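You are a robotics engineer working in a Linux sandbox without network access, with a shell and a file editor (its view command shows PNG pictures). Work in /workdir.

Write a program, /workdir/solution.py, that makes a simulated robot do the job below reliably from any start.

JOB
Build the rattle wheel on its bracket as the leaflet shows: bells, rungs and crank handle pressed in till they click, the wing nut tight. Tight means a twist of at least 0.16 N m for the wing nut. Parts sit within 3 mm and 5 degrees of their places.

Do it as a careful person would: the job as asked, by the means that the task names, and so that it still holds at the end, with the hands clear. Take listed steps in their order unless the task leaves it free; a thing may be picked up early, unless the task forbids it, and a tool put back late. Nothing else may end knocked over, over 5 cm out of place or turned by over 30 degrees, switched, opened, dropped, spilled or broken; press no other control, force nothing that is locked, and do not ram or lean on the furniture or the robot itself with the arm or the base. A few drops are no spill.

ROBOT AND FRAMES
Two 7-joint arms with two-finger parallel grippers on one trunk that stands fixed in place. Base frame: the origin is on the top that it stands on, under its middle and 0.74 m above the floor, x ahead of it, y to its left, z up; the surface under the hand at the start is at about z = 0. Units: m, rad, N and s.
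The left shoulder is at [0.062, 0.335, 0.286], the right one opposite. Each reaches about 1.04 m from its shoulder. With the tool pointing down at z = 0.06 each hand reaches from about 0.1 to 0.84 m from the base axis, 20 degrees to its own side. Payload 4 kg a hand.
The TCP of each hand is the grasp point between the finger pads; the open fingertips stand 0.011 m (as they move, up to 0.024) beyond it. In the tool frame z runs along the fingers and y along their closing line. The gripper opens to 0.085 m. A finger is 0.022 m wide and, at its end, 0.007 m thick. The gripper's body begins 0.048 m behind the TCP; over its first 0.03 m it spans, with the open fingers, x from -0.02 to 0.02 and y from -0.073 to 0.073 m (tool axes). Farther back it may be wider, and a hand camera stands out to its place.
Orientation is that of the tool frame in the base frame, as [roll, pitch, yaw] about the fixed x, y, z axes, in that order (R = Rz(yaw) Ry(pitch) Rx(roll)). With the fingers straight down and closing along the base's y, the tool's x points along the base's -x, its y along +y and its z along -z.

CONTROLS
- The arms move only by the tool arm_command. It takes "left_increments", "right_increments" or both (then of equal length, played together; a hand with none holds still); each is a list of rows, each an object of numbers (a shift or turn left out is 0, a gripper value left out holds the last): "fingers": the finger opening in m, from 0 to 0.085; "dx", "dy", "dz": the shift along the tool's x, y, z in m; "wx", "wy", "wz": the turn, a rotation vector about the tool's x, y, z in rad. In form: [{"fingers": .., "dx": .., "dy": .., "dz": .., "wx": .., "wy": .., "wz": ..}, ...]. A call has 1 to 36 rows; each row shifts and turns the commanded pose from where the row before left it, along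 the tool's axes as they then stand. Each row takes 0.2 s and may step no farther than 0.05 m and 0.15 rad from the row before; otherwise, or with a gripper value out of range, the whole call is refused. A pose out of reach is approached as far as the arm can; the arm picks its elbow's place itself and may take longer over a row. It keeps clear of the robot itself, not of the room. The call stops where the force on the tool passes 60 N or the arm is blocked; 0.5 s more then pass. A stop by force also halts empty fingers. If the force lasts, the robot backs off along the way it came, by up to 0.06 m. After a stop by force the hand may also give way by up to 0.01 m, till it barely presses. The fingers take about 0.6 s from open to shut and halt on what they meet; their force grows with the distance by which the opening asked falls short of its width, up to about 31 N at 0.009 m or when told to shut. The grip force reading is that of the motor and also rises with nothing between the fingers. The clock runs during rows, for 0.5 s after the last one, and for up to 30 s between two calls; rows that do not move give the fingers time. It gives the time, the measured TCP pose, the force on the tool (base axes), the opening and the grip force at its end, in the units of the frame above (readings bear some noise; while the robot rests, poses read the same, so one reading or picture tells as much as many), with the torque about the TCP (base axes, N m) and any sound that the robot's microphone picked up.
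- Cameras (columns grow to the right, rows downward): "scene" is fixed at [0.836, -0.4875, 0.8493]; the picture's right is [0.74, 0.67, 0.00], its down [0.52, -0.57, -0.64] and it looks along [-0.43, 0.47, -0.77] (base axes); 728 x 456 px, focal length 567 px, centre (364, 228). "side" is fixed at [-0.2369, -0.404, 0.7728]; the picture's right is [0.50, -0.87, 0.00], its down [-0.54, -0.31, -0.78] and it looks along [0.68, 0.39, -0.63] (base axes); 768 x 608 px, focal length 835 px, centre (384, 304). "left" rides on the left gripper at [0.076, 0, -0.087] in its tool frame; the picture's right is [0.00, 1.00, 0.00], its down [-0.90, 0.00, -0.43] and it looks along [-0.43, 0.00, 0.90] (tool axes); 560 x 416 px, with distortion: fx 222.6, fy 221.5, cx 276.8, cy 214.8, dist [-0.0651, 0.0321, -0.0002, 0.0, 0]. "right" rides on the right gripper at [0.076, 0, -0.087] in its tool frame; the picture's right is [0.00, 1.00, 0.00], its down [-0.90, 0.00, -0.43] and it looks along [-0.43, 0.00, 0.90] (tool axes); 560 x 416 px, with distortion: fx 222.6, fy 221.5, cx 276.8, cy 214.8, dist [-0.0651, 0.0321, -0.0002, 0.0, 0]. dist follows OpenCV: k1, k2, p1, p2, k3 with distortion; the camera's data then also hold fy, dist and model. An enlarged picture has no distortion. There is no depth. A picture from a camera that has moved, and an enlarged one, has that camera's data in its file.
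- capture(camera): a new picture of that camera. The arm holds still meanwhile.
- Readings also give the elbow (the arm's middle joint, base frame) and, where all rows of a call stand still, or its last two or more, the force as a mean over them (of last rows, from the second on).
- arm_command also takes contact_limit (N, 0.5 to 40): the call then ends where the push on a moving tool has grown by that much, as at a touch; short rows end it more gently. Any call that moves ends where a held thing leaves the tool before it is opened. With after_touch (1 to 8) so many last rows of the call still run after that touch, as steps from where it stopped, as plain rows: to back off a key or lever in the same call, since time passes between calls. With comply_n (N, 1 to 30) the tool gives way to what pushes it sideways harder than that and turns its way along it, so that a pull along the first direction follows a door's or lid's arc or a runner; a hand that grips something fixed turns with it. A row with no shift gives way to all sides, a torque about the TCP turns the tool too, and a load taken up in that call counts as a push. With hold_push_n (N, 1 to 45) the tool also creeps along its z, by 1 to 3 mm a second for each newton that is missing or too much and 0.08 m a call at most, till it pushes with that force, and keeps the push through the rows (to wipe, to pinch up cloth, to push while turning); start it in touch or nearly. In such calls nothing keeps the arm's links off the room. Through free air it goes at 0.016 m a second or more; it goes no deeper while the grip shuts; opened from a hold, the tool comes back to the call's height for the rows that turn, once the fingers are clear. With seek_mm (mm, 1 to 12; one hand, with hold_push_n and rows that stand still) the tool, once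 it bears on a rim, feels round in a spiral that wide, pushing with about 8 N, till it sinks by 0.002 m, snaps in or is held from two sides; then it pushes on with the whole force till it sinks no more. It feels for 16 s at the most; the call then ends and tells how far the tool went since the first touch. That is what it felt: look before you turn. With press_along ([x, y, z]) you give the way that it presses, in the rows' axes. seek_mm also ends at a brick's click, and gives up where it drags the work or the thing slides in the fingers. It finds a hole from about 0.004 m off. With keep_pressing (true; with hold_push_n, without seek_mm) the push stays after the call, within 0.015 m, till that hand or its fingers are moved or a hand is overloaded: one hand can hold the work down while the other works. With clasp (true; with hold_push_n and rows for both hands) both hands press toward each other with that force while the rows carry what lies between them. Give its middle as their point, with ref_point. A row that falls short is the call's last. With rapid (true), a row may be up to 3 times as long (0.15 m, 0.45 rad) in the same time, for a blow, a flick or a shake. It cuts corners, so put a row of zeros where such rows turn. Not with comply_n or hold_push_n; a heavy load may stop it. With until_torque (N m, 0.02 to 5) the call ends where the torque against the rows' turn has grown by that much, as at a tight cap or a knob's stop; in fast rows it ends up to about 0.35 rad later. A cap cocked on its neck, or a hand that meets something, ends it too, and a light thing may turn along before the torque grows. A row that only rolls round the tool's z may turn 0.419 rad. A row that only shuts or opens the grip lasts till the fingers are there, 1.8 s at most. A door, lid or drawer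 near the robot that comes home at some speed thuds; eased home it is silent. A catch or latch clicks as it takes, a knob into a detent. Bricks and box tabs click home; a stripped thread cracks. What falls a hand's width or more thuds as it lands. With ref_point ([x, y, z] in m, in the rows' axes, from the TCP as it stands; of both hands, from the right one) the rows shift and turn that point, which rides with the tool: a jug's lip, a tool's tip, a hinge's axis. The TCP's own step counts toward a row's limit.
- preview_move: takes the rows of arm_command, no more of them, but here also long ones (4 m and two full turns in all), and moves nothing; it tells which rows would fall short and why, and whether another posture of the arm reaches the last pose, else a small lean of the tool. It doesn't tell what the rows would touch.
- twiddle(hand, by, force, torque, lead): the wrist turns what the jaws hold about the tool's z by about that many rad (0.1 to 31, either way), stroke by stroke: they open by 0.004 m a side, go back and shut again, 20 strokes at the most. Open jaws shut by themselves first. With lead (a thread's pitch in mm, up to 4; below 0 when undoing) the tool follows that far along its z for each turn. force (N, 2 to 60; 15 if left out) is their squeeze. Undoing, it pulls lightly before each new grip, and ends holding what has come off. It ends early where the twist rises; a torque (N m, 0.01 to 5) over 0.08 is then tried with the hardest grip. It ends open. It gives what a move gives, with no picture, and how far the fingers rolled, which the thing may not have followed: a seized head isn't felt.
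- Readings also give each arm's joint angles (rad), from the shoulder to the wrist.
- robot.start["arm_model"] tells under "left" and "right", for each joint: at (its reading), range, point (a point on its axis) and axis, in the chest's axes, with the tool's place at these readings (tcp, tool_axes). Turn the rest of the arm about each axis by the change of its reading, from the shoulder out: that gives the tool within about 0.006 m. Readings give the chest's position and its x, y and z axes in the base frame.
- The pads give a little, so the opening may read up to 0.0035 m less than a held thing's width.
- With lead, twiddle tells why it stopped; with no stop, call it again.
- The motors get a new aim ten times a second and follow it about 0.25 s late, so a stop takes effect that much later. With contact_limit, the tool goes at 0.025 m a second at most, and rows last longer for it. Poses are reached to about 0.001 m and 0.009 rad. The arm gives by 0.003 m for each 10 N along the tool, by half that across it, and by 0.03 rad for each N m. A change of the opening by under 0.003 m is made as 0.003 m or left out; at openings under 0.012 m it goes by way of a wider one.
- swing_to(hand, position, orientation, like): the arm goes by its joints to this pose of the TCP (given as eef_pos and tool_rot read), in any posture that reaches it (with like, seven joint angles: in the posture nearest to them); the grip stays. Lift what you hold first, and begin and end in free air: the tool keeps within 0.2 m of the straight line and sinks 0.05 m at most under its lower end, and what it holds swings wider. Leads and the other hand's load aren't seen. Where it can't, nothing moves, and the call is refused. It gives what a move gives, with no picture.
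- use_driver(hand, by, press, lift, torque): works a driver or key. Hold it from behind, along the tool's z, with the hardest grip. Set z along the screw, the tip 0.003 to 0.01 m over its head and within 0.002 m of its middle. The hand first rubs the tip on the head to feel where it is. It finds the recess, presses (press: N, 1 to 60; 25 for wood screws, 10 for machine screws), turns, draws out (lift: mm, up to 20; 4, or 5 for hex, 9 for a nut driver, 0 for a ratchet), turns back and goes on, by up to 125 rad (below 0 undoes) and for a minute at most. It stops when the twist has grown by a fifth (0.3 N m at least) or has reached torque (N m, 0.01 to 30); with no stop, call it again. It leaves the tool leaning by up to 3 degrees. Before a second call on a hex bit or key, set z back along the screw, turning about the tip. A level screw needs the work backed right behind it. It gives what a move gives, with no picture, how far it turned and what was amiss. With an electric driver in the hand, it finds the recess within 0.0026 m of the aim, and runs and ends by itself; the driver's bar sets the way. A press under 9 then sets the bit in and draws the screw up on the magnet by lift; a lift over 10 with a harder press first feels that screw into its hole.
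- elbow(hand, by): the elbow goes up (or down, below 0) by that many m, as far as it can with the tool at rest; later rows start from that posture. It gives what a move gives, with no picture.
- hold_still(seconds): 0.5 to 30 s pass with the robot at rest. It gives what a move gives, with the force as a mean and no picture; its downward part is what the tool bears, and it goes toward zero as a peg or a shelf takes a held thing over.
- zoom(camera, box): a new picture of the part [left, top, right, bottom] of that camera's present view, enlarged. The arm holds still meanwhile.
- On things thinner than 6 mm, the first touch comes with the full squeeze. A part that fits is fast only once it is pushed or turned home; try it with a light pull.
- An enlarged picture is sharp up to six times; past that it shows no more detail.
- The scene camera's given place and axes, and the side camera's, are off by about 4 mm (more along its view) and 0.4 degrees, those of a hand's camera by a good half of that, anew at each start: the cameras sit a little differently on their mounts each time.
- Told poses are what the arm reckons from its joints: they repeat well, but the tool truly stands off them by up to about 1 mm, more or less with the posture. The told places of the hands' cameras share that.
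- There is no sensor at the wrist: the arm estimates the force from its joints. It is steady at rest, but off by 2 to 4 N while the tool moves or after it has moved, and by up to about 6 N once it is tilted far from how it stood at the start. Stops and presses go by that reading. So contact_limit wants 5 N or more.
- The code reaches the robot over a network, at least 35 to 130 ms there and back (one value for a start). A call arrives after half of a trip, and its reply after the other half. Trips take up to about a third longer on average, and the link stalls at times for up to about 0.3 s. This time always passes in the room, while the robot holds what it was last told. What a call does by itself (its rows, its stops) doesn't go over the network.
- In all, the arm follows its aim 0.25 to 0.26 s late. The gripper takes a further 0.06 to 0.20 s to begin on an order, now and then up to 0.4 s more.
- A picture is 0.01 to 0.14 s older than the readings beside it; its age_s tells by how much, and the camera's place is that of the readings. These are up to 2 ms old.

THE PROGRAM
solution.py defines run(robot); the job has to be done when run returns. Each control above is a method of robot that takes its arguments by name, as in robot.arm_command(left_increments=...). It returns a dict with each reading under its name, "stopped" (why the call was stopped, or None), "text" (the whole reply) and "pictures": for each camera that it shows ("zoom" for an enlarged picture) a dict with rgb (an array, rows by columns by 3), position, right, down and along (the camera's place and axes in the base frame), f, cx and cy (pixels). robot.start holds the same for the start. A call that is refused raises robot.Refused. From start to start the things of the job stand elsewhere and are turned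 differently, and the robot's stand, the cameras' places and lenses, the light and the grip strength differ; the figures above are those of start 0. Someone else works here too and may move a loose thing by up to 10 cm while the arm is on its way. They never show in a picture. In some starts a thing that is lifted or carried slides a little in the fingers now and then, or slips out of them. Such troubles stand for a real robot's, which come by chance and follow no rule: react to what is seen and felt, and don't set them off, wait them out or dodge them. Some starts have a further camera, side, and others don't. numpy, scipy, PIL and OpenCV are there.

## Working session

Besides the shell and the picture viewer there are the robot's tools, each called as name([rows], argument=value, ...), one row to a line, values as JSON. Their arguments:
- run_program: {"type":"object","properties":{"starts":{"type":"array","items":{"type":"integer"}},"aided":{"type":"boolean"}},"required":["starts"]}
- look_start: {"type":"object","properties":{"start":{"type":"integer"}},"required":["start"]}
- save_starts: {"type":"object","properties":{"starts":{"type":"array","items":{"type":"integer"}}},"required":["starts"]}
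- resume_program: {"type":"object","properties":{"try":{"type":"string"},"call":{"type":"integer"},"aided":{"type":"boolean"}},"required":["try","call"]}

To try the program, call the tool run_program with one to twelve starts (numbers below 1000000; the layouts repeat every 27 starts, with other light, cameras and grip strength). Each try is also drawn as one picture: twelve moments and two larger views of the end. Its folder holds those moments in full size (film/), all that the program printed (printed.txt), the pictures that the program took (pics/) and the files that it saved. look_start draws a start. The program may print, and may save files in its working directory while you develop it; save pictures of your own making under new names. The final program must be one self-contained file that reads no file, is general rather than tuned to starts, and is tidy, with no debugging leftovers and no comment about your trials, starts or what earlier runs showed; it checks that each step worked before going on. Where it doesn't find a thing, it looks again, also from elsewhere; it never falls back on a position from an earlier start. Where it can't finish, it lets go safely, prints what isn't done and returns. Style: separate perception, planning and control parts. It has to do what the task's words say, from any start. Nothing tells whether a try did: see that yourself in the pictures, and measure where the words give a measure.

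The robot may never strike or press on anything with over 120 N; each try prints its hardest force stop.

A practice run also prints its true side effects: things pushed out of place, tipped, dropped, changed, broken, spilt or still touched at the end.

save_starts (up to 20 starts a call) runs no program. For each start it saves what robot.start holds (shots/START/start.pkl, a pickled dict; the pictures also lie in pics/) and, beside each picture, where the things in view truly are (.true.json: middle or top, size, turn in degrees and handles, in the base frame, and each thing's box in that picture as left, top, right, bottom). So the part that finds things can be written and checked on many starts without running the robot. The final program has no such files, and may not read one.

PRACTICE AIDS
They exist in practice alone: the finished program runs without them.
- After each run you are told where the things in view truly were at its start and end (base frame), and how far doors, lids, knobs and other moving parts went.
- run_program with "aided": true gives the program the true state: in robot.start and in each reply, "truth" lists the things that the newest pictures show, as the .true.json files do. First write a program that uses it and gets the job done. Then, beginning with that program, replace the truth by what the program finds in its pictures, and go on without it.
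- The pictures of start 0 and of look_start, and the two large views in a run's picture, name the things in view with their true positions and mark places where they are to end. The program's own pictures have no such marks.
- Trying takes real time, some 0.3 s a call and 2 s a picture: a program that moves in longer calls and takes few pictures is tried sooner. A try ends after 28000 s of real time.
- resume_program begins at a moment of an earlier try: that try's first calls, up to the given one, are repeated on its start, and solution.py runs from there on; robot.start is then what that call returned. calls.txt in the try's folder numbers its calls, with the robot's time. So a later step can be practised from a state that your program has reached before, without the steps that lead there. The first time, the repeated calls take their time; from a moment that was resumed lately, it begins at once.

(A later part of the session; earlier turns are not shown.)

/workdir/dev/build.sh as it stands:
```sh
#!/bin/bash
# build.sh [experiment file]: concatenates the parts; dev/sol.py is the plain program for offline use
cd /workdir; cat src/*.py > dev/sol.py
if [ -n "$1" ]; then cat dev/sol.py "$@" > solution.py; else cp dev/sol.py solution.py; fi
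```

run_program(starts=[108,110,112,118,119,121], aided=true)

```text
start 108: the program ran to its end; ended at 695 s after 460 calls; force stops 0; side effects: none; picture: runs/056_start108/film.png
truly, at the start (base frame, m): axle spacer middle [0.511, -0.167, 0.027], turned -86.0 degrees; hub disc middle [0.288, -0.125, 0.029], turned 114.0 degrees; cover disc middle [0.199, 0.105, 0.013], turned -44.0 degrees; nylon washer middle [0.561, -0.164, 0.029], turned -86.0 degrees; spool rung middle [0.504, -0.068, 0.037], turned -86.0 degrees; spool rung middle [0.501, -0.018, 0.037], turned -86.0 degrees; spool rung middle [0.554, -0.064, 0.037], turned -86.0 degrees; spool rung middle [0.551, -0.014, 0.037], turned -86.0 degrees; spool rung middle [0.604, -0.061, 0.037], turned -86.0 degrees; spool rung middle [0.601, -0.011, 0.037], turned -86.0 degrees; brass bell middle [0.508, -0.117, 0.034], turned -86.0 degrees; brass bell middle [0.558, -0.114, 0.034], turned -86.0 degrees; crank handle middle [0.608, -0.111, 0.035], turned -86.0 degrees; wing nut middle [0.611, -0.161, 0.03], turned 84.0 degrees; rattle wheel leaflet middle [0.433, 0.333, 0.133], turned 0.0 degrees; parts holder middle [0.556, -0.089, 0.016], turned 4.0 degrees
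truly, at the end (base frame, m): axle spacer middle [0.4, 0.014, 0.023], turned -34.0 degrees; hub disc middle [0.4, 0.015, 0.059], turned 179.0 degrees; cover disc middle [0.4, 0.015, 0.101], turned -1.0 degrees; nylon washer middle [0.4, 0.015, 0.117], turned -61.0 degrees; spool rung middle [0.379, 0.053, 0.066], turned -1.0 degrees; spool rung middle [0.421, -0.024, 0.066], turned -18.0 degrees; spool rung middle [0.377, -0.023, 0.066], turned -14.0 degrees; spool rung middle [0.444, 0.013, 0.066], turned -17.0 degrees; spool rung middle [0.423, 0.052, 0.066], turned -39.0 degrees; spool rung middle [0.356, 0.016, 0.066], turned 3.0 degrees; brass bell middle [0.423, 0.027, 0.056], turned -110.0 degrees; brass bell middle [0.377, 0.002, 0.056], turned -101.0 degrees; crank handle middle [0.438, 0.036, 0.113], turned -75.0 degrees; wing nut middle [0.4, 0.015, 0.13], turned -120.0 degrees; rattle wheel leaflet middle [0.433, 0.333, 0.133], turned 0.0 degrees

['== done wheel left as shown call 459 left 0 t 690.6 real 810']

start 110: the program ran to its end; ended at 643 s after 443 calls; force stops 0; side effects: none; picture: runs/056_start110/film.png
truly, at the start (base frame, m): axle spacer middle [0.494, -0.121, 0.027], turned -96.0 degrees; hub disc middle [0.26, -0.124, 0.029], turned -57.0 degrees; cover disc middle [0.211, 0.036, 0.013], turned 93.0 degrees; nylon washer middle [0.544, -0.126, 0.029], turned -96.0 degrees; spool rung middle [0.505, -0.022, 0.037], turned -96.0 degrees; spool rung middle [0.51, 0.028, 0.037], turned -96.0 degrees; spool rung middle [0.554, -0.027, 0.037], turned -96.0 degrees; spool rung middle [0.56, 0.023, 0.037], turned -96.0 degrees; spool rung middle [0.604, -0.032, 0.037], turned -96.0 degrees; spool rung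 middle [0.609, 0.017, 0.037], turned -96.0 degrees; brass bell middle [0.499, -0.071, 0.034], turned -96.0 degrees; brass bell middle [0.549, -0.077, 0.034], turned -96.0 degrees; crank handle middle [0.599, -0.082, 0.035], turned -96.0 degrees; wing nut middle [0.594, -0.132, 0.03], turned 74.0 degrees; rattle wheel leaflet middle [0.462, 0.324, 0.133], turned -3.0 degrees; parts holder middle [0.552, -0.052, 0.016], turned -6.0 degrees
truly, at the end (base frame, m): axle spacer middle [0.4, 0.015, 0.023], turned -108.0 degrees; hub disc middle [0.4, 0.015, 0.059], turned -179.0 degrees; cover disc middle [0.4, 0.015, 0.101], turned 0.0 degrees; nylon washer middle [0.4, 0.015, 0.117], turned -75.0 degrees; spool rung middle [0.423, -0.023, 0.066], turned 155.0 degrees; spool rung middle [0.377, 0.052, 0.066], turned 135.0 degrees; spool rung middle [0.444, 0.016, 0.066], turned 168.0 degrees; spool rung middle [0.356, 0.014, 0.066], turned 151.0 degrees; spool rung middle [0.421, 0.053, 0.066], turned 108.0 degrees; spool rung middle [0.379, -0.024, 0.066], turned 105.0 degrees; brass bell middle [0.377, 0.001, 0.056], turned -139.0 degrees; brass bell middle [0.422, 0.028, 0.056], turned 48.0 degrees; crank handle middle [0.438, 0.037, 0.113], turned -91.0 degrees; wing nut middle [0.4, 0.015, 0.13], turned 89.0 degrees; rattle wheel leaflet middle [0.462, 0.324, 0.133], turned -3.0 degrees

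['== done wheel left as shown call 442 left 0 t 638.6 real 767']

start 112: the program ran to its end; ended at 807 s after 536 calls; force stops 0; side effects: none; picture: runs/056_start112/film.png
truly, at the start (base frame, m): axle spacer middle [0.608, 0.027, 0.027], turned 96.0 degrees; hub disc middle [0.808, 0.091, 0.029], turned -88.0 degrees; cover disc middle [0.883, -0.093, 0.013], turned 153.0 degrees; nylon washer middle [0.558, 0.022, 0.029], turned 96.0 degrees; spool rung middle [0.617, -0.073, 0.037], turned 96.0 degrees; spool rung middle [0.622, -0.123, 0.037], turned 96.0 degrees; spool rung middle [0.568, -0.078, 0.037], turned 96.0 degrees; spool rung middle [0.572, -0.127, 0.037], turned 96.0 degrees; spool rung middle [0.518, -0.083, 0.037], turned 96.0 degrees; spool rung middle [0.523, -0.132, 0.037], turned 96.0 degrees; brass bell middle [0.612, -0.023, 0.034], turned 96.0 degrees; brass bell middle [0.563, -0.028, 0.034], turned 96.0 degrees; crank handle middle [0.513, -0.033, 0.035], turned 96.0 degrees; wing nut middle [0.508, 0.017, 0.03], turned -94.0 degrees; checked napkin middle [0.29, 0.08, 0.001], its own corners [[0.438, 0.23, 0.002], [0.14, 0.23, 0.0], [0.14, -0.07, 0.0], [0.44, -0.07, 0.0]], 100% lying open; parts holder middle [0.565, -0.053, 0.016], turned -174.0 degrees
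truly, at the end (base frame, m): axle spacer middle [0.7, -0.015, 0.023], turned 66.0 degrees; hub disc middle [0.7, -0.015, 0.059], turned -2.0 degrees; cover disc middle [0.7, -0.014, 0.101], turned 179.0 degrees; nylon washer middle [0.7, -0.014, 0.117], turned 104.0 degrees; spool rung middle [0.677, -0.052, 0.066], turned 102.0 degrees; spool rung middle [0.656, -0.013, 0.066], turned 76.0 degrees; spool rung middle [0.721, -0.053, 0.066], turned 85.0 degrees; spool rung middle [0.724, 0.023, 0.066], turned 104.0 degrees; spool rung middle [0.68, 0.024, 0.066], turned -4.0 degrees; spool rung middle [0.744, -0.016, 0.066], turned 42.0 degrees; brass bell middle [0.723, -0.002, 0.056], turned -31.0 degrees; brass bell middle [0.677, -0.027, 0.056], turned 27.0 degrees; crank handle middle [0.662, -0.035, 0.113], turned 89.0 degrees; wing nut middle [0.7, -0.015, 0.13], turned -121.0 degrees
finding the things: the leaflet did not show clearly

['== done wheel left as shown call 535 left 0 t 802.8 real 938']

start 118: the program ran to its end; ended at 673 s after 447 calls; force stops 0; side effects: none; picture: runs/056_start118/film.png
truly, at the start (base frame, m): axle spacer middle [0.571, -0.372, 0.027], turned 34.0 degrees; hub disc middle [0.768, -0.34, 0.029], turned -156.0 degrees; cover disc middle [0.686, -0.548, 0.013], turned -60.0 degrees; nylon washer middle [0.542, -0.33, 0.029], turned 34.0 degrees; spool rung middle [0.488, -0.428, 0.037], turned 34.0 degrees; spool rung middle [0.447, -0.456, 0.037], turned 34.0 degrees; spool rung middle [0.46, -0.387, 0.037], turned 34.0 degrees; spool rung middle [0.418, -0.415, 0.037], turned 34.0 degrees; spool rung middle [0.432, -0.345, 0.037], turned 34.0 degrees; spool rung middle [0.39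, -0.373, 0.037], turned 34.0 degrees; brass bell middle [0.529, -0.4, 0.034], turned 34.0 degrees; brass bell middle [0.501, -0.359, 0.034], turned 34.0 degrees; crank handle middle [0.473, -0.317, 0.035], turned 34.0 degrees; wing nut middle [0.514, -0.289, 0.03], turned -156.0 degrees; rattle wheel leaflet middle [0.391, -0.693, 0.133], turned 139.0 degrees; parts holder middle [0.48, -0.373, 0.016], turned 124.0 degrees
truly, at the end (base frame, m): axle spacer middle [0.591, -0.471, 0.023], turned 77.0 degrees; hub disc middle [0.591, -0.47, 0.059], turned -45.0 degrees; cover disc middle [0.591, -0.47, 0.101], turned 135.0 degrees; nylon washer middle [0.591, -0.47, 0.117], turned 15.0 degrees; spool rung middle [0.602, -0.428, 0.066], turned 89.0 degrees; spool rung middle [0.579, -0.513, 0.066], turned 168.0 degrees; spool rung middle [0.548, -0.482, 0.066], turned 167.0 degrees; spool rung middle [0.622, -0.501, 0.066], turned 164.0 degrees; spool rung middle [0.56, -0.439, 0.066], turned 107.0 degrees; spool rung middle [0.633, -0.459, 0.066], turned 148.0 degrees; brass bell middle [0.616, -0.477, 0.056], turned 161.0 degrees; brass bell middle [0.566, -0.464, 0.056], turned 167.0 degrees; crank handle middle [0.548, -0.459, 0.113], turned -17.0 degrees; wing nut middle [0.59, -0.47, 0.13], turned 180.0 degrees; rattle wheel leaflet middle [0.391, -0.693, 0.133], turned 139.0 degrees
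finding the things: the leaflet did not show clearly

['== done wheel left as shown call 446 left 0 t 669.5 real 783']

start 119: the program ran to its end; ended at 740 s after 483 calls; force stops 0; side effects: none; picture: runs/056_start119/film.png
truly, at the start (base frame, m): axle spacer middle [0.518, -0.058, 0.027], turned -94.0 degrees; hub disc middle [0.206, -0.106, 0.029], turned 103.0 degrees; cover disc middle [0.158, 0.12, 0.013], turned -154.0 degrees; nylon washer middle [0.568, -0.062, 0.029], turned -94.0 degrees; spool rung middle [0.525, 0.042, 0.037], turned -94.0 degrees; spool rung middle [0.529, 0.092, 0.037], turned -94.0 degrees; spool rung middle [0.575, 0.038, 0.037], turned -94.0 degrees; spool rung middle [0.579, 0.088, 0.037], turned -94.0 degrees; spool rung middle [0.625, 0.034, 0.037], turned -94.0 degrees; spool rung middle [0.629, 0.084, 0.037], turned -94.0 degrees; brass bell middle [0.522, -0.008, 0.034], turned -94.0 degrees; brass bell middle [0.572, -0.012, 0.034], turned -94.0 degrees; crank handle middle [0.622, -0.015, 0.035], turned -94.0 degrees; wing nut middle [0.618, -0.065, 0.03], turned 76.0 degrees; rattle wheel leaflet middle [0.517, 0.289, 0.133], turned 17.0 degrees; parts holder middle [0.573, 0.013, 0.016], turned -4.0 degrees
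truly, at the end (base frame, m): axle spacer middle [0.4, 0.015, 0.023], turned -101.0 degrees; hub disc middle [0.4, 0.015, 0.059], turned 1.0 degrees; cover disc middle [0.4, 0.015, 0.101], turned 1.0 degrees; nylon washer middle [0.4, 0.015, 0.117], turned -75.0 degrees; spool rung middle [0.422, -0.023, 0.066], turned 121.0 degrees; spool rung middle [0.377, 0.053, 0.066], turned -178.0 degrees; spool rung middle [0.356, 0.014, 0.066], turned 149.0 degrees; spool rung middle [0.421, 0.053, 0.066], turned -162.0 degrees; spool rung middle [0.444, 0.016, 0.066], turned 152.0 degrees; spool rung middle [0.378, -0.024, 0.066], turned 136.0 degrees; brass bell middle [0.377, 0.002, 0.056], turned -153.0 degrees; brass bell middle [0.422, 0.028, 0.056], turned -147.0 degrees; crank handle middle [0.437, 0.037, 0.113], turned -70.0 degrees; wing nut middle [0.4, 0.015, 0.13], turned 91.0 degrees; rattle wheel leaflet middle [0.517, 0.289, 0.133], turned 17.0 degrees
crank handle pressed in: the crank handle slipped out of the fingers

['== done wheel left as shown call 482 left 0 t 736.5 real 829']

start 121: the program ran to its end; ended at 714 s after 492 calls; force stops 0; side effects: none; picture: runs/056_start121/film.png
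truly, at the start (base frame, m): axle spacer middle [0.524, -0.17, 0.027], turned -71.0 degrees; hub disc middle [0.296, 0.025, 0.029], turned 141.0 degrees; cover disc middle [0.106, 0.161, 0.013], turned -149.0 degrees; nylon washer middle [0.572, -0.154, 0.029], turned -71.0 degrees; spool rung middle [0.492, -0.075, 0.037], turned -71.0 degrees; spool rung middle [0.476, -0.028, 0.037], turned -71.0 degrees; spool rung middle [0.54, -0.059, 0.037], turned -71.0 degrees; spool rung middle [0.524, -0.011, 0.037], turned -71.0 degrees; spool rung middle [0.587, -0.043, 0.037], turned -71.0 degrees; spool rung middle [0.571, 0.005, 0.037], turned -71.0 degrees; brass bell middle [0.508, -0.122, 0.034], turned -71.0 degrees; brass bell middle [0.556, -0.106, 0.034], turned -71.0 degrees; crank handle middle [0.603, -0.09, 0.035], turned -71.0 degrees; wing nut middle [0.619, -0.137, 0.03], turned 99.0 degrees; rattle wheel leaflet middle [0.514, 0.323, 0.133], turned 0.0 degrees; parts holder middle [0.548, -0.082, 0.016], turned 19.0 degrees
truly, at the end (base frame, m): axle spacer middle [0.4, 0.015, 0.023], turned -52.0 degrees; hub disc middle [0.4, 0.015, 0.059], turned 0.0 degrees; cover disc middle [0.4, 0.015, 0.101], turned 0.0 degrees; nylon washer middle [0.4, 0.014, 0.117], turned -75.0 degrees; spool rung middle [0.378, -0.023, 0.066], turned 165.0 degrees; spool rung middle [0.377, 0.053, 0.066], turned 166.0 degrees; spool rung middle [0.421, 0.053, 0.066], turned 166.0 degrees; spool rung middle [0.422, -0.023, 0.066], turned 165.0 degrees; spool rung middle [0.444, 0.015, 0.066], turned -176.0 degrees; spool rung middle [0.356, 0.014, 0.066], turned 164.0 degrees; brass bell middle [0.422, 0.028, 0.056], turned 95.0 degrees; brass bell middle [0.377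, 0.002, 0.056], turned 165.0 degrees; crank handle middle [0.438, 0.036, 0.113], turned -65.0 degrees; wing nut middle [0.4, 0.015, 0.13], turned 119.0 degrees; rattle wheel leaflet middle [0.514, 0.323, 0.133], turned 0.0 degrees
wing nut tight: the wing nut slipped out of the fingers

['== done wheel left as shown call 491 left 0 t 709.5 real 829']
```

```bash
cd /workdir; cat src/70_observer.py
```

```text
# ======================================================================================
# Looking about: the arms take their cameras where something has to be found or measured
# ======================================================================================

THREAD_START = 128.5  # the height at which the wing nut takes the thread
LEVELS = (0, 10, 16, 20, 42, 98)  # the heights of the flat tops that a part may come to lie on
STANDING = (20, 20, 0.3, 0, 0, 0.3)
UNKNOWN_SPIN = np.arange(-30, 30, 3) * DEG

Overview = namedtuple('Overview', 'views poses')  # poses: of all things at that time


class Observer:
    """Keeps the world up to date. The first of the arms is the working one."""

    def __init__(self, robot):
        self.robot, self.world, self.sounds = robot, World(), []
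        self.arms = [Arm(robot, side, self.sounds) for side in ('right', 'left')]
        self.cameras = [name for name in ('scene', 'side') if name in robot.start['pictures']]
        self.surveys = 0
        self.overviews = {}  # the last wide pictures, by what took them
        self.latest_overview = None

    @property
    def arm(self):
        return self.arms[0]

    @property
    def axle(self):
        return self.world.one(AXLE).pose

    def on_axle(self, height, yaw=0.0):
        return upright(*apply(self.axle, (0, 0, height)), yaw)

    # ---- getting about

    def travel(self, goal, gap=None):
        """Takes the working hand to a pose, over everything; an arm that has run into a stop is straightened first."""
        arm = self.arm
        if arm.askew and not arm.held:
            self.straighten(arm)
        try:
            self.go(arm, goal, gap)
        except FellShort:
            self.straighten(arm)
            self.go(arm, goal, gap)

    def go(self, arm, goal, gap=None):
        arm.follow(plan_way(self.world, arm, goal, arm.gap if gap is None else gap, arm.held), goal, gap)

    def straighten(self, arm):
        """Brings the arm back to its usual posture, high over everything."""
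        if arm.flipped:
            arm.rise_to(PARKING_HEIGHT)
        try:
            if not arm.flipped or arm.pose[2, 3] < PARKING_HEIGHT - 50:
                self.go(arm, parking(arm))
        except FellShort:
            for unwind in (0, 0.4, 0.4):
                arm.roll(-unwind * arm.joints[6], 0.3)
                arm.rise_to(PARKING_HEIGHT)
            if arm.pose[2, 3] < PARKING_HEIGHT - 100:
                raise
        arm.swing(shift(50) @ parking(arm))

    def park(self, arm):
        try:
            self.go(arm, parking(arm))
        except FellShort:
            self.straighten(arm)

    def take_arm(self, arm):
        """Makes an arm the working one."""
        if arm is not self.arm:
            self.park(self.arm)
            self.arms.reverse()
        if not arm.calibrated:
            self.calibrate()

    def stand_off(self, pose, height, back, rolls=None):
        """Goes to where the camera has a good view of the spot at a height over a pose."""
        tool = plan_stance(self.world, self.arm, pose, Grip(self.arm.gap, height), self.arm.gap, None, back, rolls)
        if tool is None:
            raise Setback('no place in reach to look from')
        self.travel(tool)

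    # ---- the large things

    def fixed_views(self):
        return [View(self.robot.capture(camera=camera)['pictures'][camera]) for camera in self.cameras]

    def look_around(self):
        """New pictures of the table: with the arms out of the way, and by each hand from high up."""
        for arm in self.arms:
            arm.rise_to(PARKING_HEIGHT - 60)
            self.park(arm)
        views = self.fixed_views()
        for arm in self.arms:
            self.go(arm, lookout(arm, self.surveys - 1), 85)
            views.append(arm.look_wide())
            self.park(arm)
        return views

    def survey(self):
        """Finds the large things, picks the arm that is nearer to them, and measures them with its camera."""
        views = self.look_around() if self.surveys else [View(self.robot.start['pictures'][c]) for c in self.cameras]
        self.surveys += 1
        self.world = World()
        missing = self.world.lay_out(views, 0.55 - 0.1 * self.surveys)
        if missing:
            raise Setback(f'the {missing.name} did not show clearly')
        self.arms.sort(key=self.awkwardness)
        self.park(self.arms[1])
        self.stand_back()
        self.calibrate()

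    def awkwardness(self, arm):
        ranges = [np.linalg.norm(self.world.one(shape).pose[:2, 3] - arm.shoulder[:2])
                  for shape in (AXLE, AXLE, AXLE, HOLDER, HOLDER, HUB, COVER)]
        return sum(max(0, each - 560) + 3 * max(0, 300 - each) for each in ranges)

    def calibrate(self):
        """Learns how the camera sits on the hand from views of the holder, then measures the axle with it."""
        arm, world = self.arm, self.world
        holder_thing, sightings = world.one(HOLDER), []
        shape, obstacles = world.assembly(holder_thing), world.obstacles()
        sense = np.sign(roll_of(arm, arm.pose)) or 1
        for roll, tilt, back in ((130, 0, 130), (60, -18, 120), (0, 30, 120), (0, 0, 100), (-60, 22, 130),
                                 (-130, 0, 110)):
            middle = apply(holder_thing.pose, (0, 0, 30))
            inward = unit((arm.shoulder - middle) * (1, 1, 0))
            stance = pointing(bearing(-inward) + sense * roll * DEG, tilt * DEG) @ shift(-15, 0, -back)
            tools = [shift(*middle + inward * nearer) @ stance for nearer in (0, 30, 60, 90)]
            tool = next((tool for tool in tools if pose_cost(arm, [tool], 85, obstacles) < 1.5), None)
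            if tool is None:
                continue
            with contextlib.suppress(FellShort):
                self.travel(tool, 85)
            view, screens = arm.look(middle, 260), world.screens(holder_thing)
            fix = locate(view, shape, holder_thing.pose, 25, SMALL_TURNS, UPRIGHT, screens)
            if fix.support > SURE:
                holder_thing.put(upright(*fix.pose[:2, 3], 0, yaw_of(fix.pose)))
                sightings.append((arm.pose, view.camera, fit([view], shape, fix.pose, ANY_WAY, screens, widths=(5, 3))))
        if len(sightings) < 3:
            raise Setback('the holder did not show well enough to calibrate the camera')
        arm.mount, pose = calibrate_mount(sightings)
        arm.calibrated = True
        holder_thing.put(upright(*pose[:3, 3], yaw_of(pose)))
        self.measure_bracket()
        self.measure_axle()

    def fixture_screens(self):
        return sum((thing.shape.solids.moved(thing.pose) for thing in self.world.apart_from(None)
                    if thing.shape not in (BRACKET, AXLE)), Solids())

    def measure_bracket(self):
        world = self.world
        bracket_thing, level = world.one(BRACKET), world.one(HOLDER).pose[2, 3]
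        if world.one(HUB).mounted:
            return
        self.stand_off(self.axle, AXLE_TOP, 45)
        view = self.arm.look(apply(self.axle, (0, 0, 50)), 250)
        guesses = [upright(*self.axle[:2, 3], level, yaw_of(bracket_thing.pose) + flip) for flip in (0, np.pi)]
        fix = max((locate(view, BRACKET, guess, 25, SMALL_TURNS, STANDING, self.fixture_screens())
                   for guess in guesses), key=lambda each: each.support)
        if fix.support < SURE:
            raise Setback('the bracket was not where it seemed to be')
        bracket_thing.put(fix.pose)
        world.one(AXLE).put(fix.pose)

    def measure_axle(self):
        """Finds the axle's tip from two sides."""
        arm, views = self.arm, []
        side = np.sign(roll_of(arm, arm.pose)) or 1
        for sense in (side, -side):
            self.stand_off(self.axle, AXLE_TOP, 22, np.array([90, 75, 60, 45, 30]) * DEG * sense)
            views.append(arm.look(apply(self.axle, (0, 0, AXLE_TOP - 12)), 45))
        fix = fit(views, AXLE, self.axle, (5, 5, 0.4, 0, 0, 0), self.fixture_screens(), widths=(16, 9, 5, 3))
        if fix.support > CLUTTER:
            self.world.one(AXLE).put(fix.pose)

    def overlook(self):
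        """Pictures the whole work place, the hand always in the same pose, and follows what has been moved."""
        arm, world = self.arm, self.world
        if arm.overview is None:
            arm.overview = plan_overview(world, arm)
        if arm.overview is None:
            raise Setback('no place in reach to overlook the work from')
        self.travel(arm.overview, 85)
        views = [arm.look_wide()]
        for thing in map(world.one, (HOLDER, HUB, COVER)):
            if thing.mounted or thing.astray or lean_of(thing.pose) > DEG or thing.pose[2, 3] > 4:
                continue
            shape, screens = world.assembly(thing), world.screens(thing)
            if not stands_at(views[0], shape, thing.pose, screens):
                views[1:] = views[1:] or self.fixed_views()
                thing.put(follow_on_table(views, shape, thing.pose, screens))
        if world.one(HUB).mounted:
            self.see_wheel(world.one(COVER if world.one(COVER).mounted else HUB), from_afar=True)
        self.overviews[arm.side] = Overview(views[:1], [thing.pose for thing in world.things])
        self.latest_overview = views[0]

    def stand_back(self):
        """Pictures the whole table with the fixed cameras, the arm always in the same posture."""
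        self.straighten(self.arm)
        self.overviews['fixed'] = Overview(self.fixed_views(), [thing.pose for thing in self.world.things])

    # ---- the wheel

    def see_wheel(self, disc_thing, from_afar=False):
        """Measures the wheel by one of its discs, from where the hand is; says whether it showed.

        Only from afar does enough of it show to tell a turn by whole holes.
        """
        world, hub = self.world, self.world.one(HUB)
        view = self.arm.look(apply(disc_thing.pose, (0, 0, 15)), 135)
        shape, screens = world.assembly(disc_thing), world.screens(disc_thing)
        guess, fix = self.on_axle(SEATS[disc_thing.shape], yaw_of(disc_thing.pose)), NO_FIX
        for turn in np.array(sorted(range(-175, 181, 5) if from_afar else range(-30, 31, 5), key=abs)) * DEG:
            if fix.support < 0.8:
                other = fit([view], shape, guess @ about('z', turn), (1, 1, 2, 0, 0, 0.3), screens)
                fix = other if other.support > fix.support + (0.02 if abs(turn) < 0.55 else 0.05) else fix
        if fix.support < SURE or abs(fix.pose[2, 3] - guess[2, 3]) > 4:
            return False
        pose = fix.pose
        if from_afar:
            pose = turn_to_riders(view, disc_thing.shape, world.riders(disc_thing), pose, screens)
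        hub.put(pose @ inverse(disc_thing.pose) @ hub.pose)
        return True

    def watch_wheel(self, disc_thing):
        if not self.see_wheel(disc_thing):
            raise Setback(f'the {disc_thing.shape.name} does not show in its place')

    def watch_nut(self):
        """Measures the nut's height on the axle and the way its wings point; says whether it showed.

        A nut that shows a little aside tells where the axle's tip truly is.
        """
        part, yaws = self.world.one(NUT), np.arange(0, 180, 15) * DEG
        view, screens = self.arm.look(apply(part.pose, (0, 0, 10)), 60), self.world.screens(part)
        fix = max((fit([view], NUT, self.on_axle(height, yaw), (0.4, 0.4, 3, 0, 0, 0.3), screens, widths=(12, 7, 4, 3))
                   for height in np.linspace(SEATS[NUT], THREAD_START, 3) for yaw in yaws),
                  key=lambda each: each.support)
        if fix.support < SURE:
            aside = locate(view, NUT, part.pose, 5, yaws, STANDING, screens)
            if aside.support > max(SURE, fix.support + 0.1):
                fix = aside
                self.world.one(AXLE).put(shift(*(fix.pose - self.axle)[:2, 3]) @ self.axle)
        if fix.support > CLUTTER:
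            part.put(fix.pose)
        return fix.support > CLUTTER

    # ---- loose parts

    def spot(self, part):
        """Looks at a loose part from where the hand is, and says whether it is about where it should be."""
        shape, standing = part.shape, lean_of(part.pose) < DEG
        if shape in PEGS and standing:
            return self.spot_disc(part)
        size = max(30 + 0.6 * shape.height, 2.6 * shape.radius) if standing else 1.4 * shape.height + 2 * shape.radius
        view = self.arm.look(apply(part.pose, (0, 0, shape.height * 0.6)), size)
        yaws = np.arange(-20, 21, 5) * DEG if shape is NUT and standing else (0.0,)
        turns = 0.3 * (shape is NUT) if standing else 0.03
        fix = locate(view, shape, part.pose, 5, yaws, (20, 20, 0, 0, 0, turns), self.world.screens(part))
        if fix.support > CLUTTER:
            if (part.carrier or not standing) and apart(fix.pose, part.pose) < 1.5:
                fix.pose[:3, 3] = (fix.pose[:3, 3] + part.pose[:3, 3]) / 2
            part.put(fix.pose, part.carrier)
        return fix.support > CLUTTER

    def spot_disc(self, part):
        """As spot, for a disc; the hand goes to and fro till the pegs tell how the disc is turned."""
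        arm, shape, screens = self.arm, part.shape, self.world.screens(part)
        start = arm.aim
        for aside in (None, (-40, 0, -20), (0, 35, -25), (0, -35, -25)):
            if aside:
                if not np.isfinite(pose_cost(arm, [start @ shift(*aside)], arm.gap, self.world.obstacles())):
                    continue
                self.travel(start @ shift(*aside))
            view = arm.look(apply(part.pose, (0, 0, 15)), 175)
            fix = locate(view, shape, part.pose, 28, UNKNOWN_SPIN, UPRIGHT, screens)
            if fix.support < 0.7 or not colour_fits(view, shape, fix.pose):
                return False
            pose = turn_to_pegs(view, shape, fix.pose, screens)
            if pose is not None:
                part.put(pose)
                return True
        return False

    def examine(self, shape, point):
        """Looks from several sides for a part that lies anyhow near a point. Returns its fix and the views."""
        views = []
        for tool in plan_views(self.world, self.arm, point):
            with contextlib.suppress(FellShort):
                self.travel(tool, 85)
                views.append(self.arm.look(point, 110 + 2 * max(shape.radius, 20)))
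        if len(views) < 2:
            return NO_FIX, views
        for view in views:
            claim_edges(view, self.world.assemblies(), self.world.screens())
        fix = find_part(views, shape, point, 50, self.world.screens())
        return fix if fix.count and colour_fits(views[0], shape, fix.pose) else NO_FIX, views

    def places_to_search(self, part):
        """Points to look for a lost part at, the likeliest first; they end in a grid that goes ever wider."""
        world, shape, last_seen = self.world, part.shape, middle_of(part.shape, part.pose)
        before = dict(self.overviews)

        def by_changes(source):
            if source not in before:
                return []
            return leads(before[source].views, self.overviews[source].views, shape, last_seen, world.screens(),
                         world.moved_since(before[source].poses))

        def over_top(point):
            return first_hit(np.r_[point[:2], 500], np.array([0, 0, -1.0]), world.screens())

        self.overlook()
        side = self.arm.side
        if shape in PEGS:
            views = self.overviews[side].views + self.fixed_views()
            found = find_on_table(views, shape, last_seen[:2], 300, world.screens())
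            yield from (middle_of(shape, pose) for score, pose in found[:1] if score > 0.3)
        else:
            yield from (middle_of(shape, pose) for pose in self.seats_taken(shape))
        if part.carrier or rests(shape, part.pose, world.screens()):
            yield last_seen
        rim = [apply(self.axle @ on_circle(50, angle), (0, 0, 14)) for angle in HEADINGS[::3] if world.one(HUB).mounted]
        rim.sort(key=lambda point: np.linalg.norm(point - last_seen))
        yield from by_changes(side)
        yield from part.finds[::-1] + [over_top(last_seen)] + rim[:1]
        self.stand_back()
        yield from by_changes('fixed') + rim[1:]
        for x, y in sorted(itertools.product(range(-3, 4), repeat=2), key=np.linalg.norm)[1:29]:
            yield over_top(last_seen + (90 * x, 90 * y, 0))

    def seats_taken(self, shape):
        """The free places for such a part on the wheel or the axle where one seems to be."""
        world = self.world
        if shape in SOCKETS:
            seats = [world.one(SOCKETS[shape][0]).pose @ socket for socket in world.free_sockets(shape)]
        else:
            seats = [self.on_axle(THREAD_START if shape is NUT else SEATS[shape])]
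        view = self.arm.look(apply(self.axle, (0, 0, 70)), 170)
        return [seat for seat in seats if fit([view], shape, seat, (1, 1, 2, 0, 0, 0), world.screens()).support > 0.7]

    def search(self, part):
        """Finds a part that is astray. The longer the search, the less clear a sight of it is asked for."""
        shape, best, visited = part.shape, (NO_FIX, []), []
        clear = 0.6 if shape is NUT else 0.66  # the shiny nut never shows all its edges

        def merit(fix):
            in_vain = sum(np.linalg.norm(middle_of(shape, fix.pose) - point) < 6 for point in part.finds)
            return min(evidence(fix), 1.5) if in_vain == 2 and evidence(fix) < 6 else evidence(fix)

        for point in self.places_to_search(part):
            if any(np.linalg.norm(point - other) < 30 for other in visited):
                continue
            visited.append(point)
            fix, views = self.examine(shape, point)
            if fix.support > 0.5 and np.linalg.norm(middle_of(shape, fix.pose) - point) > 30:
                fix, views = self.examine(shape, middle_of(shape, fix.pose))
            best = max(best, (fix, views), key=lambda each: merit(each[0]))
            if merit(best[0]) > 3 - 0.03 * len(visited) and best[0].support > max(SURE, clear - 0.008 * len(visited)):
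                break
        fix, views = best
        if fix.support < SURE:
            raise Impasse(f'the {shape.name} is lost')
        part.finds.append(middle_of(shape, fix.pose))
        pose = come_to_rest(views, shape, fix.pose, self.world.screens(), LEVELS)
        part.settled = shape not in PEGS and np.linalg.norm(middle_of(shape, pose) - middle_of(shape, part.pose)) < 4
        part.put(pose)
        part.astray = False
```

```bash
cd /workdir; W=170 dev/lg 056_start112 0 40 | head -70; echo; W=170 dev/lg 056_start118 0 30 | head -50
```

```text
    find holder [('0.61', '(557.9 -59.8 0.0 y-174.2 l0.0)')] ['0.61', '0.01', '0.00']  21.3s
    find bracket [('0.66', '(693.6 -21.9 0.0 y-89.5 l0.0)')] ['0.64', '0.30', '0.29']  8.3s
    find hub disc [('0.90', '(800.9 85.1 0.0 y2.7 l0.0)')] ['0.90']  2.8s
    find cover disc [('0.90', '(877.0 -98.4 0.0 y3.5 l0.0)')] ['0.90', '0.00']  2.3s
    find leaflet [('0.33', '(672.1 -323.0 0.0 y174.7 l0.0)')] []  15.3s
finding the things: the leaflet did not show clearly
  #1 21s r (326.0 -185.9 410.5 h-180 t0.0) n1  F[0.1, -0.4, 0.3] Tz0.00 g85.3 q7 2.65  
  #2 23s r (325.6 -186.0 456.0 h-180 t-0.1) n5 contact=20 F[-0.5, -1.1, -0.3] Tz-0.08 g85.3 q7 2.65  
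  #3 24s r (325.6 -186.0 455.7 h-180 t0.0) n1  F[-0.5, -1.2, -0.4] Tz-0.09 g85.3 q7 2.65  
  #4 27s r (333.3 -445.3 430.2 h100 t-0.0) n12  F[0.0, -1.4, 0.9] Tz-0.02 g85.3 q7 2.12  
  #5 28s l (416.8 193.1 370.2 h-180 t-0.1) n2  F[-0.9, 0.3, -0.7] Tz-0.07 g85.3 q7 2.47  
  #6 31s l (328.8 445.5 430.0 h-100 t0.0) n13  F[0.2, -0.5, 0.7] Tz0.10 g85.3 q7 2.20  
  #9 35s r (448.4 -198.1 429.4 h0 t25.2) n17  F[-0.6, -0.5, 0.4] Tz0.05 g85.3 q7 -0.48  
  #11 40s r (332.6 -444.4 430.7 h100 t0.1) n17  F[0.5, 0.9, 1.5] Tz0.00 g85.3 q7 2.11  
  #12 44s l (449.2 198.3 429.2 h-0 t25.0) n17  F[0.8, 2.2, 0.6] Tz-0.23 g85.3 q7 -0.00  
  #14 48s l (327.1 444.3 430.0 h-100 t0.0) n17  F[1.2, 0.2, 1.4] Tz-0.04 g85.3 q7 2.20  
    find holder [('1.19', '(560.7 -57.0 0.0 y-174.4 l0.0)')] ['1.19', '1.19', '1.19']  20.7s
    find bracket [('1.52', '(696.4 -19.1 0.0 y-89.4 l0.0)')] ['1.51', '1.51', '1.51']  6.0s
    find hub disc [('1.83', '(803.7 87.6 0.0 y2.6 l0.0)')] ['1.83', '1.83', '1.83']  2.1s
    find cover disc [('1.86', '(879.7 -96.0 0.0 y3.5 l0.0)')] ['1.86', '1.86', '1.86']  2.2s
    find leaflet [('1.17', '(680.5 -312.2 0.0 y175.0 l0.0)')] ['1.16', '1.15', '0.01']  12.6s
  #15 79s l (328.3 444.6 429.9 h-100 t0.0) n2  F[0.4, 0.4, 2.0] Tz0.00 g85.3 q7 2.20  
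  #16 80s r (332.8 -444.4 430.4 h100 t0.1) n2  F[0.5, 0.6, 1.5] Tz0.01 g85.3 q7 2.11  
  #17 82s r swing_to (383.2 -444.7 429.3 h100 t0.0) n0  F[-1.8, -0.5, 0.7] Tz-0.04 g85.3 q7 2.10  
  #20 86s r (574.8 -62.4 160.1 h159 t0.1) n16  F[-0.3, -1.6, 0.7] Tz-0.12 g85.3 q7 2.12  
    locate holder pic[7] (564.5 -51.2 -2.2 y-174.2 l0.0) sup 0.89 n757 d[-4.3 -5.4 -2.2  0.   0.   0.2]
    fit holder pic[7] (564.7 -51.1 -2.5 y-174.1 l0.4) sup 0.90 n752 d[-0.2 -0.1 -0.2 -0.2  0.4  0. ]
  #22 89s r (564.2 -28.8 148.4 h90 t-17.8) n12  F[0.8, -1.3, 1.0] Tz0.00 g85.3 q7 0.88  
    locate holder pic[8] (564.8 -52.3 -2.4 y-174.1 l0.0) sup 0.83 n777 d[-0.2  1.1 -2.4  0.   0.   0. ]
    fit holder pic[8] (564.9 -52.2 -2.3 y-174.1 l0.3) sup 0.84 n774 d[-0.1 -0.1  0.  -0.1  0.2  0. ]
  #24 92s r (551.7 -60.0 130.2 h30 t0.1) n11  F[-0.4, -1.4, 1.2] Tz-0.02 g85.3 q7 0.13  
    locate holder pic[9] (565.0 -51.9 -2.4 y-174.1 l0.0) sup 0.87 n745 d[-0.2 -0.3 -2.4  0.   0.  -0. ]
    fit holder pic[9] (565.1 -51.9 -2.4 y-174.1 l0.2) sup 0.87 n745 d[-0.1  0.   0.   0.1  0.1  0. ]
  #26 95s r (511.5 -20.2 145.3 h-30 t22.1) n12  F[-1.1, -2.0, 1.3] Tz0.11 g85.3 q7 -1.12  
    locate holder pic[10] (565.4 -52.6 -2.7 y-174.2 l0.0) sup 0.89 n747 d[-0.3  0.7 -2.7  0.   0.  -0. ]
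    fit holder pic[10] (565.3 -52.6 -2.7 y-174.2 l0.1) sup 0.89 n747 d[ 0.   0.   0.   0.1 -0.  -0. ]
  #28 99s r (568.5 -38.1 140.4 h-101 t-0.1) n13  F[-0.9, -1.5, 1.3] Tz-0.06 g85.3 q7 -1.87  
    locate holder pic[11] (564.5 -51.9 -2.3 y-174.2 l0.0) sup 0.88 n784 d[ 0.7 -0.8 -2.3  0.   0.   0. ]
    fit holder pic[11] (564.5 -51.7 -2.4 y-174.2 l0.2) sup 0.89 n784 d[-0.  -0.1 -0.1 -0.2 -0.  -0. ]
    mount [-0.4   0.4  -2.34] [ 1.04 -2.9  -0.56] (564.7 -51.7 -0.2 y-174.2 l0.1)
  #30 103s r (689.9 -20.6 186.8 h11 t10.0) n17  F[0.8, -1.9, 2.2] Tz0.10 g85.3 q7 -0.12  
    locate bracket pic[12] (700.9 -13.9 -0.3 y-89.7 l0.0) sup 0.84 n282 d[-5.2  4.5 -0.1  0.   0.  -0.3] best of 2, first 0.84
  #32 104s r (698.3 -13.1 163.8 h-3 t9.9) n3  F[1.0, -0.9, 2.4] Tz0.00 g85.3 q7 -0.41  
  #34 107s r (699.3 -16.0 164.3 h57 t10.0) n9  F[-0.4, -0.6, 0.2] Tz0.01 g85.3 q7 0.66  
    fit axle pic[13, 14] (699.5 -13.5 -0.7 y-89.7 l0.0) sup 0.89 n1076 d[-0.4 -1.3 -0.3  0.   0.   0. ]
== done finding the things call 35 left 16 t 106.7 real 165
  #36 109s r (646.2 -82.7 237.2 h106 t12.0) n8  F[0.6, -0.3, 0.9] Tz-0.01 g85.3 q7 1.57  
    locate holder pic[15] (564.8 -51.0 -0.2 y-174.1 l0.0) sup 0.83 n382 d[-0.2 -0.7  0.   0.   0.   0.1]
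    locate hub disc pic[15] (807.6 94.0 0.0 y2.6 l0.0) sup 0.97 n158 d[ 4.2  6.2  0.   0.   0.  -0.1]
    find hub disc [('1.42', '(803.1 88.1 0.0 y2.6 l0.0)')] ['1.42', '1.42', '1.42']  1.6s
    locate cover disc pic[15] (883.8 -90.7 0.0 y3.4 l0.0) sup 0.90 n125 d[ 4.5  5.   0.   0.   0.  -0.1]
    find cover disc [('1.37', '(879.3 -95.8 0.0 y3.4 l0.0)')] ['1.37', '1.37', '1.07']  1.1s
    plan_transfer cost 1.84 right pick (606.7 27.1 49.5 h81 t10.0) place (698.9 -14.2 93.0 h45 t10.0) w20 0.5s
  #40 114s r (605.0 19.1 93.9 h81 t10.0) n7  F[0.6, -0.7, 0.7] Tz0.16 g32.5 q7 1.06  
    locate spacer pic[18] (606.8 28.1 19.8 y-174.2 l0.0) sup 0.87 n281 d[ 0.  -0.1  0.   0.   0.   0. ]

    find holder [('0.56', '(486.3 -373.0 0.0 y124.1 l0.0)')] ['0.56', '0.02', '0.00']  23.9s
    find bracket [('0.52', '(594.9 -470.6 0.0 y-135.4 l0.0)')] ['0.16', '0.15', '0.13']  7.6s
    find hub disc [('0.88', '(771.0 -341.1 0.0 y53.9 l0.0)')] ['0.87', '0.30', '0.04']  2.0s
    find cover disc [('0.56', '(689.2 -547.7 0.0 y30.8 l0.0)')] ['0.55', '0.03']  1.7s
    find leaflet [('0.42', '(391.8 -703.3 0.0 y138.2 l0.0)')] []  7.2s
finding the things: the leaflet did not show clearly
  #1 19s r (412.6 -498.1 363.4 h180 t0.0) n1  F[0.0, -0.1, 0.0] Tz0.01 g85.1 q7 -2.58  
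  #2 22s r (412.4 -497.9 408.0 h180 t-0.1) n5 contact=20 F[-0.1, 0.0, -1.2] Tz-0.10 g85.1 q7 -2.58  
  #3 22s r (412.4 -497.9 408.1 h180 t0.0) n1  F[-0.3, 0.2, -1.1] Tz-0.09 g85.1 q7 -2.58  
  #4 30s r (329.9 -445.8 429.3 h100 t-0.1) n36  F[0.8, -1.9, -1.8] Tz-0.19 g85.1 q7 2.13  
  #5 31s l (460.0 -7.5 406.8 h180 t0.0) n1  F[-0.1, -0.1, 0.0] Tz0.01 g85.1 q7 2.46  
  #6 34s l (332.6 443.8 429.2 h-100 t-0.1) n15  F[0.6, -2.8, 1.5] Tz-0.02 g85.1 q7 2.10  
  #9 39s r (450.9 -199.2 429.6 h0 t24.8) n17  F[-1.2, -1.8, 0.8] Tz0.06 g85.1 q7 -0.47  
  #11 43s r (329.3 -445.9 429.6 h100 t0.2) n17  F[0.4, -0.7, -0.5] Tz0.14 g85.1 q7 2.12  
  #12 47s l (450.9 199.9 430.7 h-0 t24.9) n17  F[0.0, -1.9, 3.0] Tz0.02 g85.1 q7 -0.48  
  #14 51s l (333.7 444.0 430.3 h-100 t-0.1) n17  F[0.8, -2.2, 0.8] Tz-0.08 g85.1 q7 2.11  
    find holder [('0.75', '(485.6 -372.7 0.0 y123.7 l0.0)')] ['0.74', '0.74', '0.05']  22.4s
    find bracket [('1.20', '(594.8 -470.3 0.0 y-135.4 l0.0)')] ['1.20', '1.19', '0.47']  5.0s
    find hub disc [('1.28', '(771.2 -340.1 0.0 y54.8 l0.0)')] ['1.28', '1.28', '0.03']  2.3s
    find cover disc [('1.17', '(687.7 -547.2 0.0 y30.1 l0.0)')] ['1.17', '1.17', '0.05']  2.2s
    find leaflet [('1.13', '(390.6 -686.8 0.0 y139.2 l0.0)')] ['1.12', '1.09', '0.02']  11.5s
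  #15 82s l (333.8 443.7 430.3 h-100 t-0.1) n2  F[0.6, -2.0, 0.8] Tz-0.07 g85.1 q7 2.11  
  #16 83s r (329.5 -445.5 429.8 h100 t0.1) n2  F[0.1, -0.7, -0.6] Tz0.13 g85.1 q7 2.12  
  #17 85s r swing_to (380.2 -445.6 430.1 h100 t-0.1) n0  F[-0.9, -2.7, -0.4] Tz0.08 g85.1 q7 2.10  
  #20 87s r (493.9 -383.5 159.6 h125 t0.2) n10  F[0.8, 0.6, 1.1] Tz0.15 g85.1 q7 2.25  
    locate holder pic[7] (481.3 -373.9 -2.3 y123.9 l0.0) sup 0.83 n768 d[ 1.4  4.3 -2.3  0.   0.   0.1]
    fit holder pic[7] (481.4 -374.0 -2.4 y123.9 l0.3) sup 0.84 n769 d[-0.1 -0.1 -0.1 -0.2  0.1  0. ]
  #22 91s r (495.2 -356.0 148.9 h55 t-18.1) n13  F[-0.7, -1.2, 0.9] Tz0.17 g85.1 q7 0.89  
    locate holder pic[8] (478.9 -373.9 -2.3 y123.9 l0.0) sup 0.77 n786 d[ 1.3  2.  -2.3  0.   0.   0.1]
    fit holder pic[8] (479.0 -373.9 -2.2 y124.0 l0.2) sup 0.77 n787 d[-0.  -0.1  0.1 -0.2  0.1  0.1]
  #24 94s r (463.9 -373.3 130.3 h-5 t0.0) n11  F[-0.9, -0.9, -0.1] Tz0.17 g85.1 q7 0.31  
    locate holder pic[9] (479.3 -371.9 -2.8 y124.1 l0.0) sup 0.82 n726 d[ 1.5 -1.5 -2.8  0.   0.   0.1]
    fit holder pic[9] (479.4 -371.9 -2.8 y124.1 l0.2) sup 0.82 n722 d[-0.1 -0.   0.  -0.2  0.2 -0. ]
  #26 97s r (453.0 -315.1 145.8 h-65 t22.1) n12  F[-1.6, -0.5, -1.0] Tz0.05 g85.1 q7 -1.05  
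    locate holder pic[10] (481.0 -372.0 -3.0 y124.0 l0.0) sup 0.83 n744 d[-1.  -1.4 -3.   0.   0.  -0.1]
    fit holder pic[10] (481.1 -372.1 -3.1 y124.0 l0.3) sup 0.83 n744 d[-0.1 -0.  -0.1 -0.1  0.3  0. ]
  #28 100s r (491.7 -362.0 139.8 h-135 t0.3) n13  F[0.0, -0.4, -0.1] Tz0.08 g85.1 q7 -1.58  
    locate holder pic[11] (481.9 -372.3 -2.9 y124.1 l0.0) sup 0.84 n784 d[-0.7 -0.6 -2.9  0.   0.   0.1]
    fit holder pic[11] (481.9 -372.3 -2.8 y124.1 l0.1) sup 0.84 n786 d[ 0.   0.   0.   0.1 -0.  -0. ]
    mount [ 1.6   0.8  -2.15] [-1.2  -0.82 -1.42] (480.7 -372.7 -0.5 y124.1 l0.1)
  #30 102s r (594.5 -470.5 186.2 h-104 t0.0) n6  F[-4.2, 0.2, 0.5] Tz0.07 g85.1 q7 -1.09  
    locate bracket pic[12] (589.5 -472.4 -0.1 y-134.8 l0.0) sup 0.77 n282 d[ 5.2 -2.2  0.4  0.   0.   0.6] best of 2, first 0.77
```

```bash
cd /workdir; dev/build.sh; awk 'length>120' src/*.py | wc -l; python -m pyflakes solution.py 2>/dev/null | head; md5sum solution.py; wc solution.py; mkdir -p versions; cp solution.py versions/v57.py
```

```text
0
5abda0c6450437b370866e648e68ce3b  solution.py
  2769  16574 136913 solution.py
```

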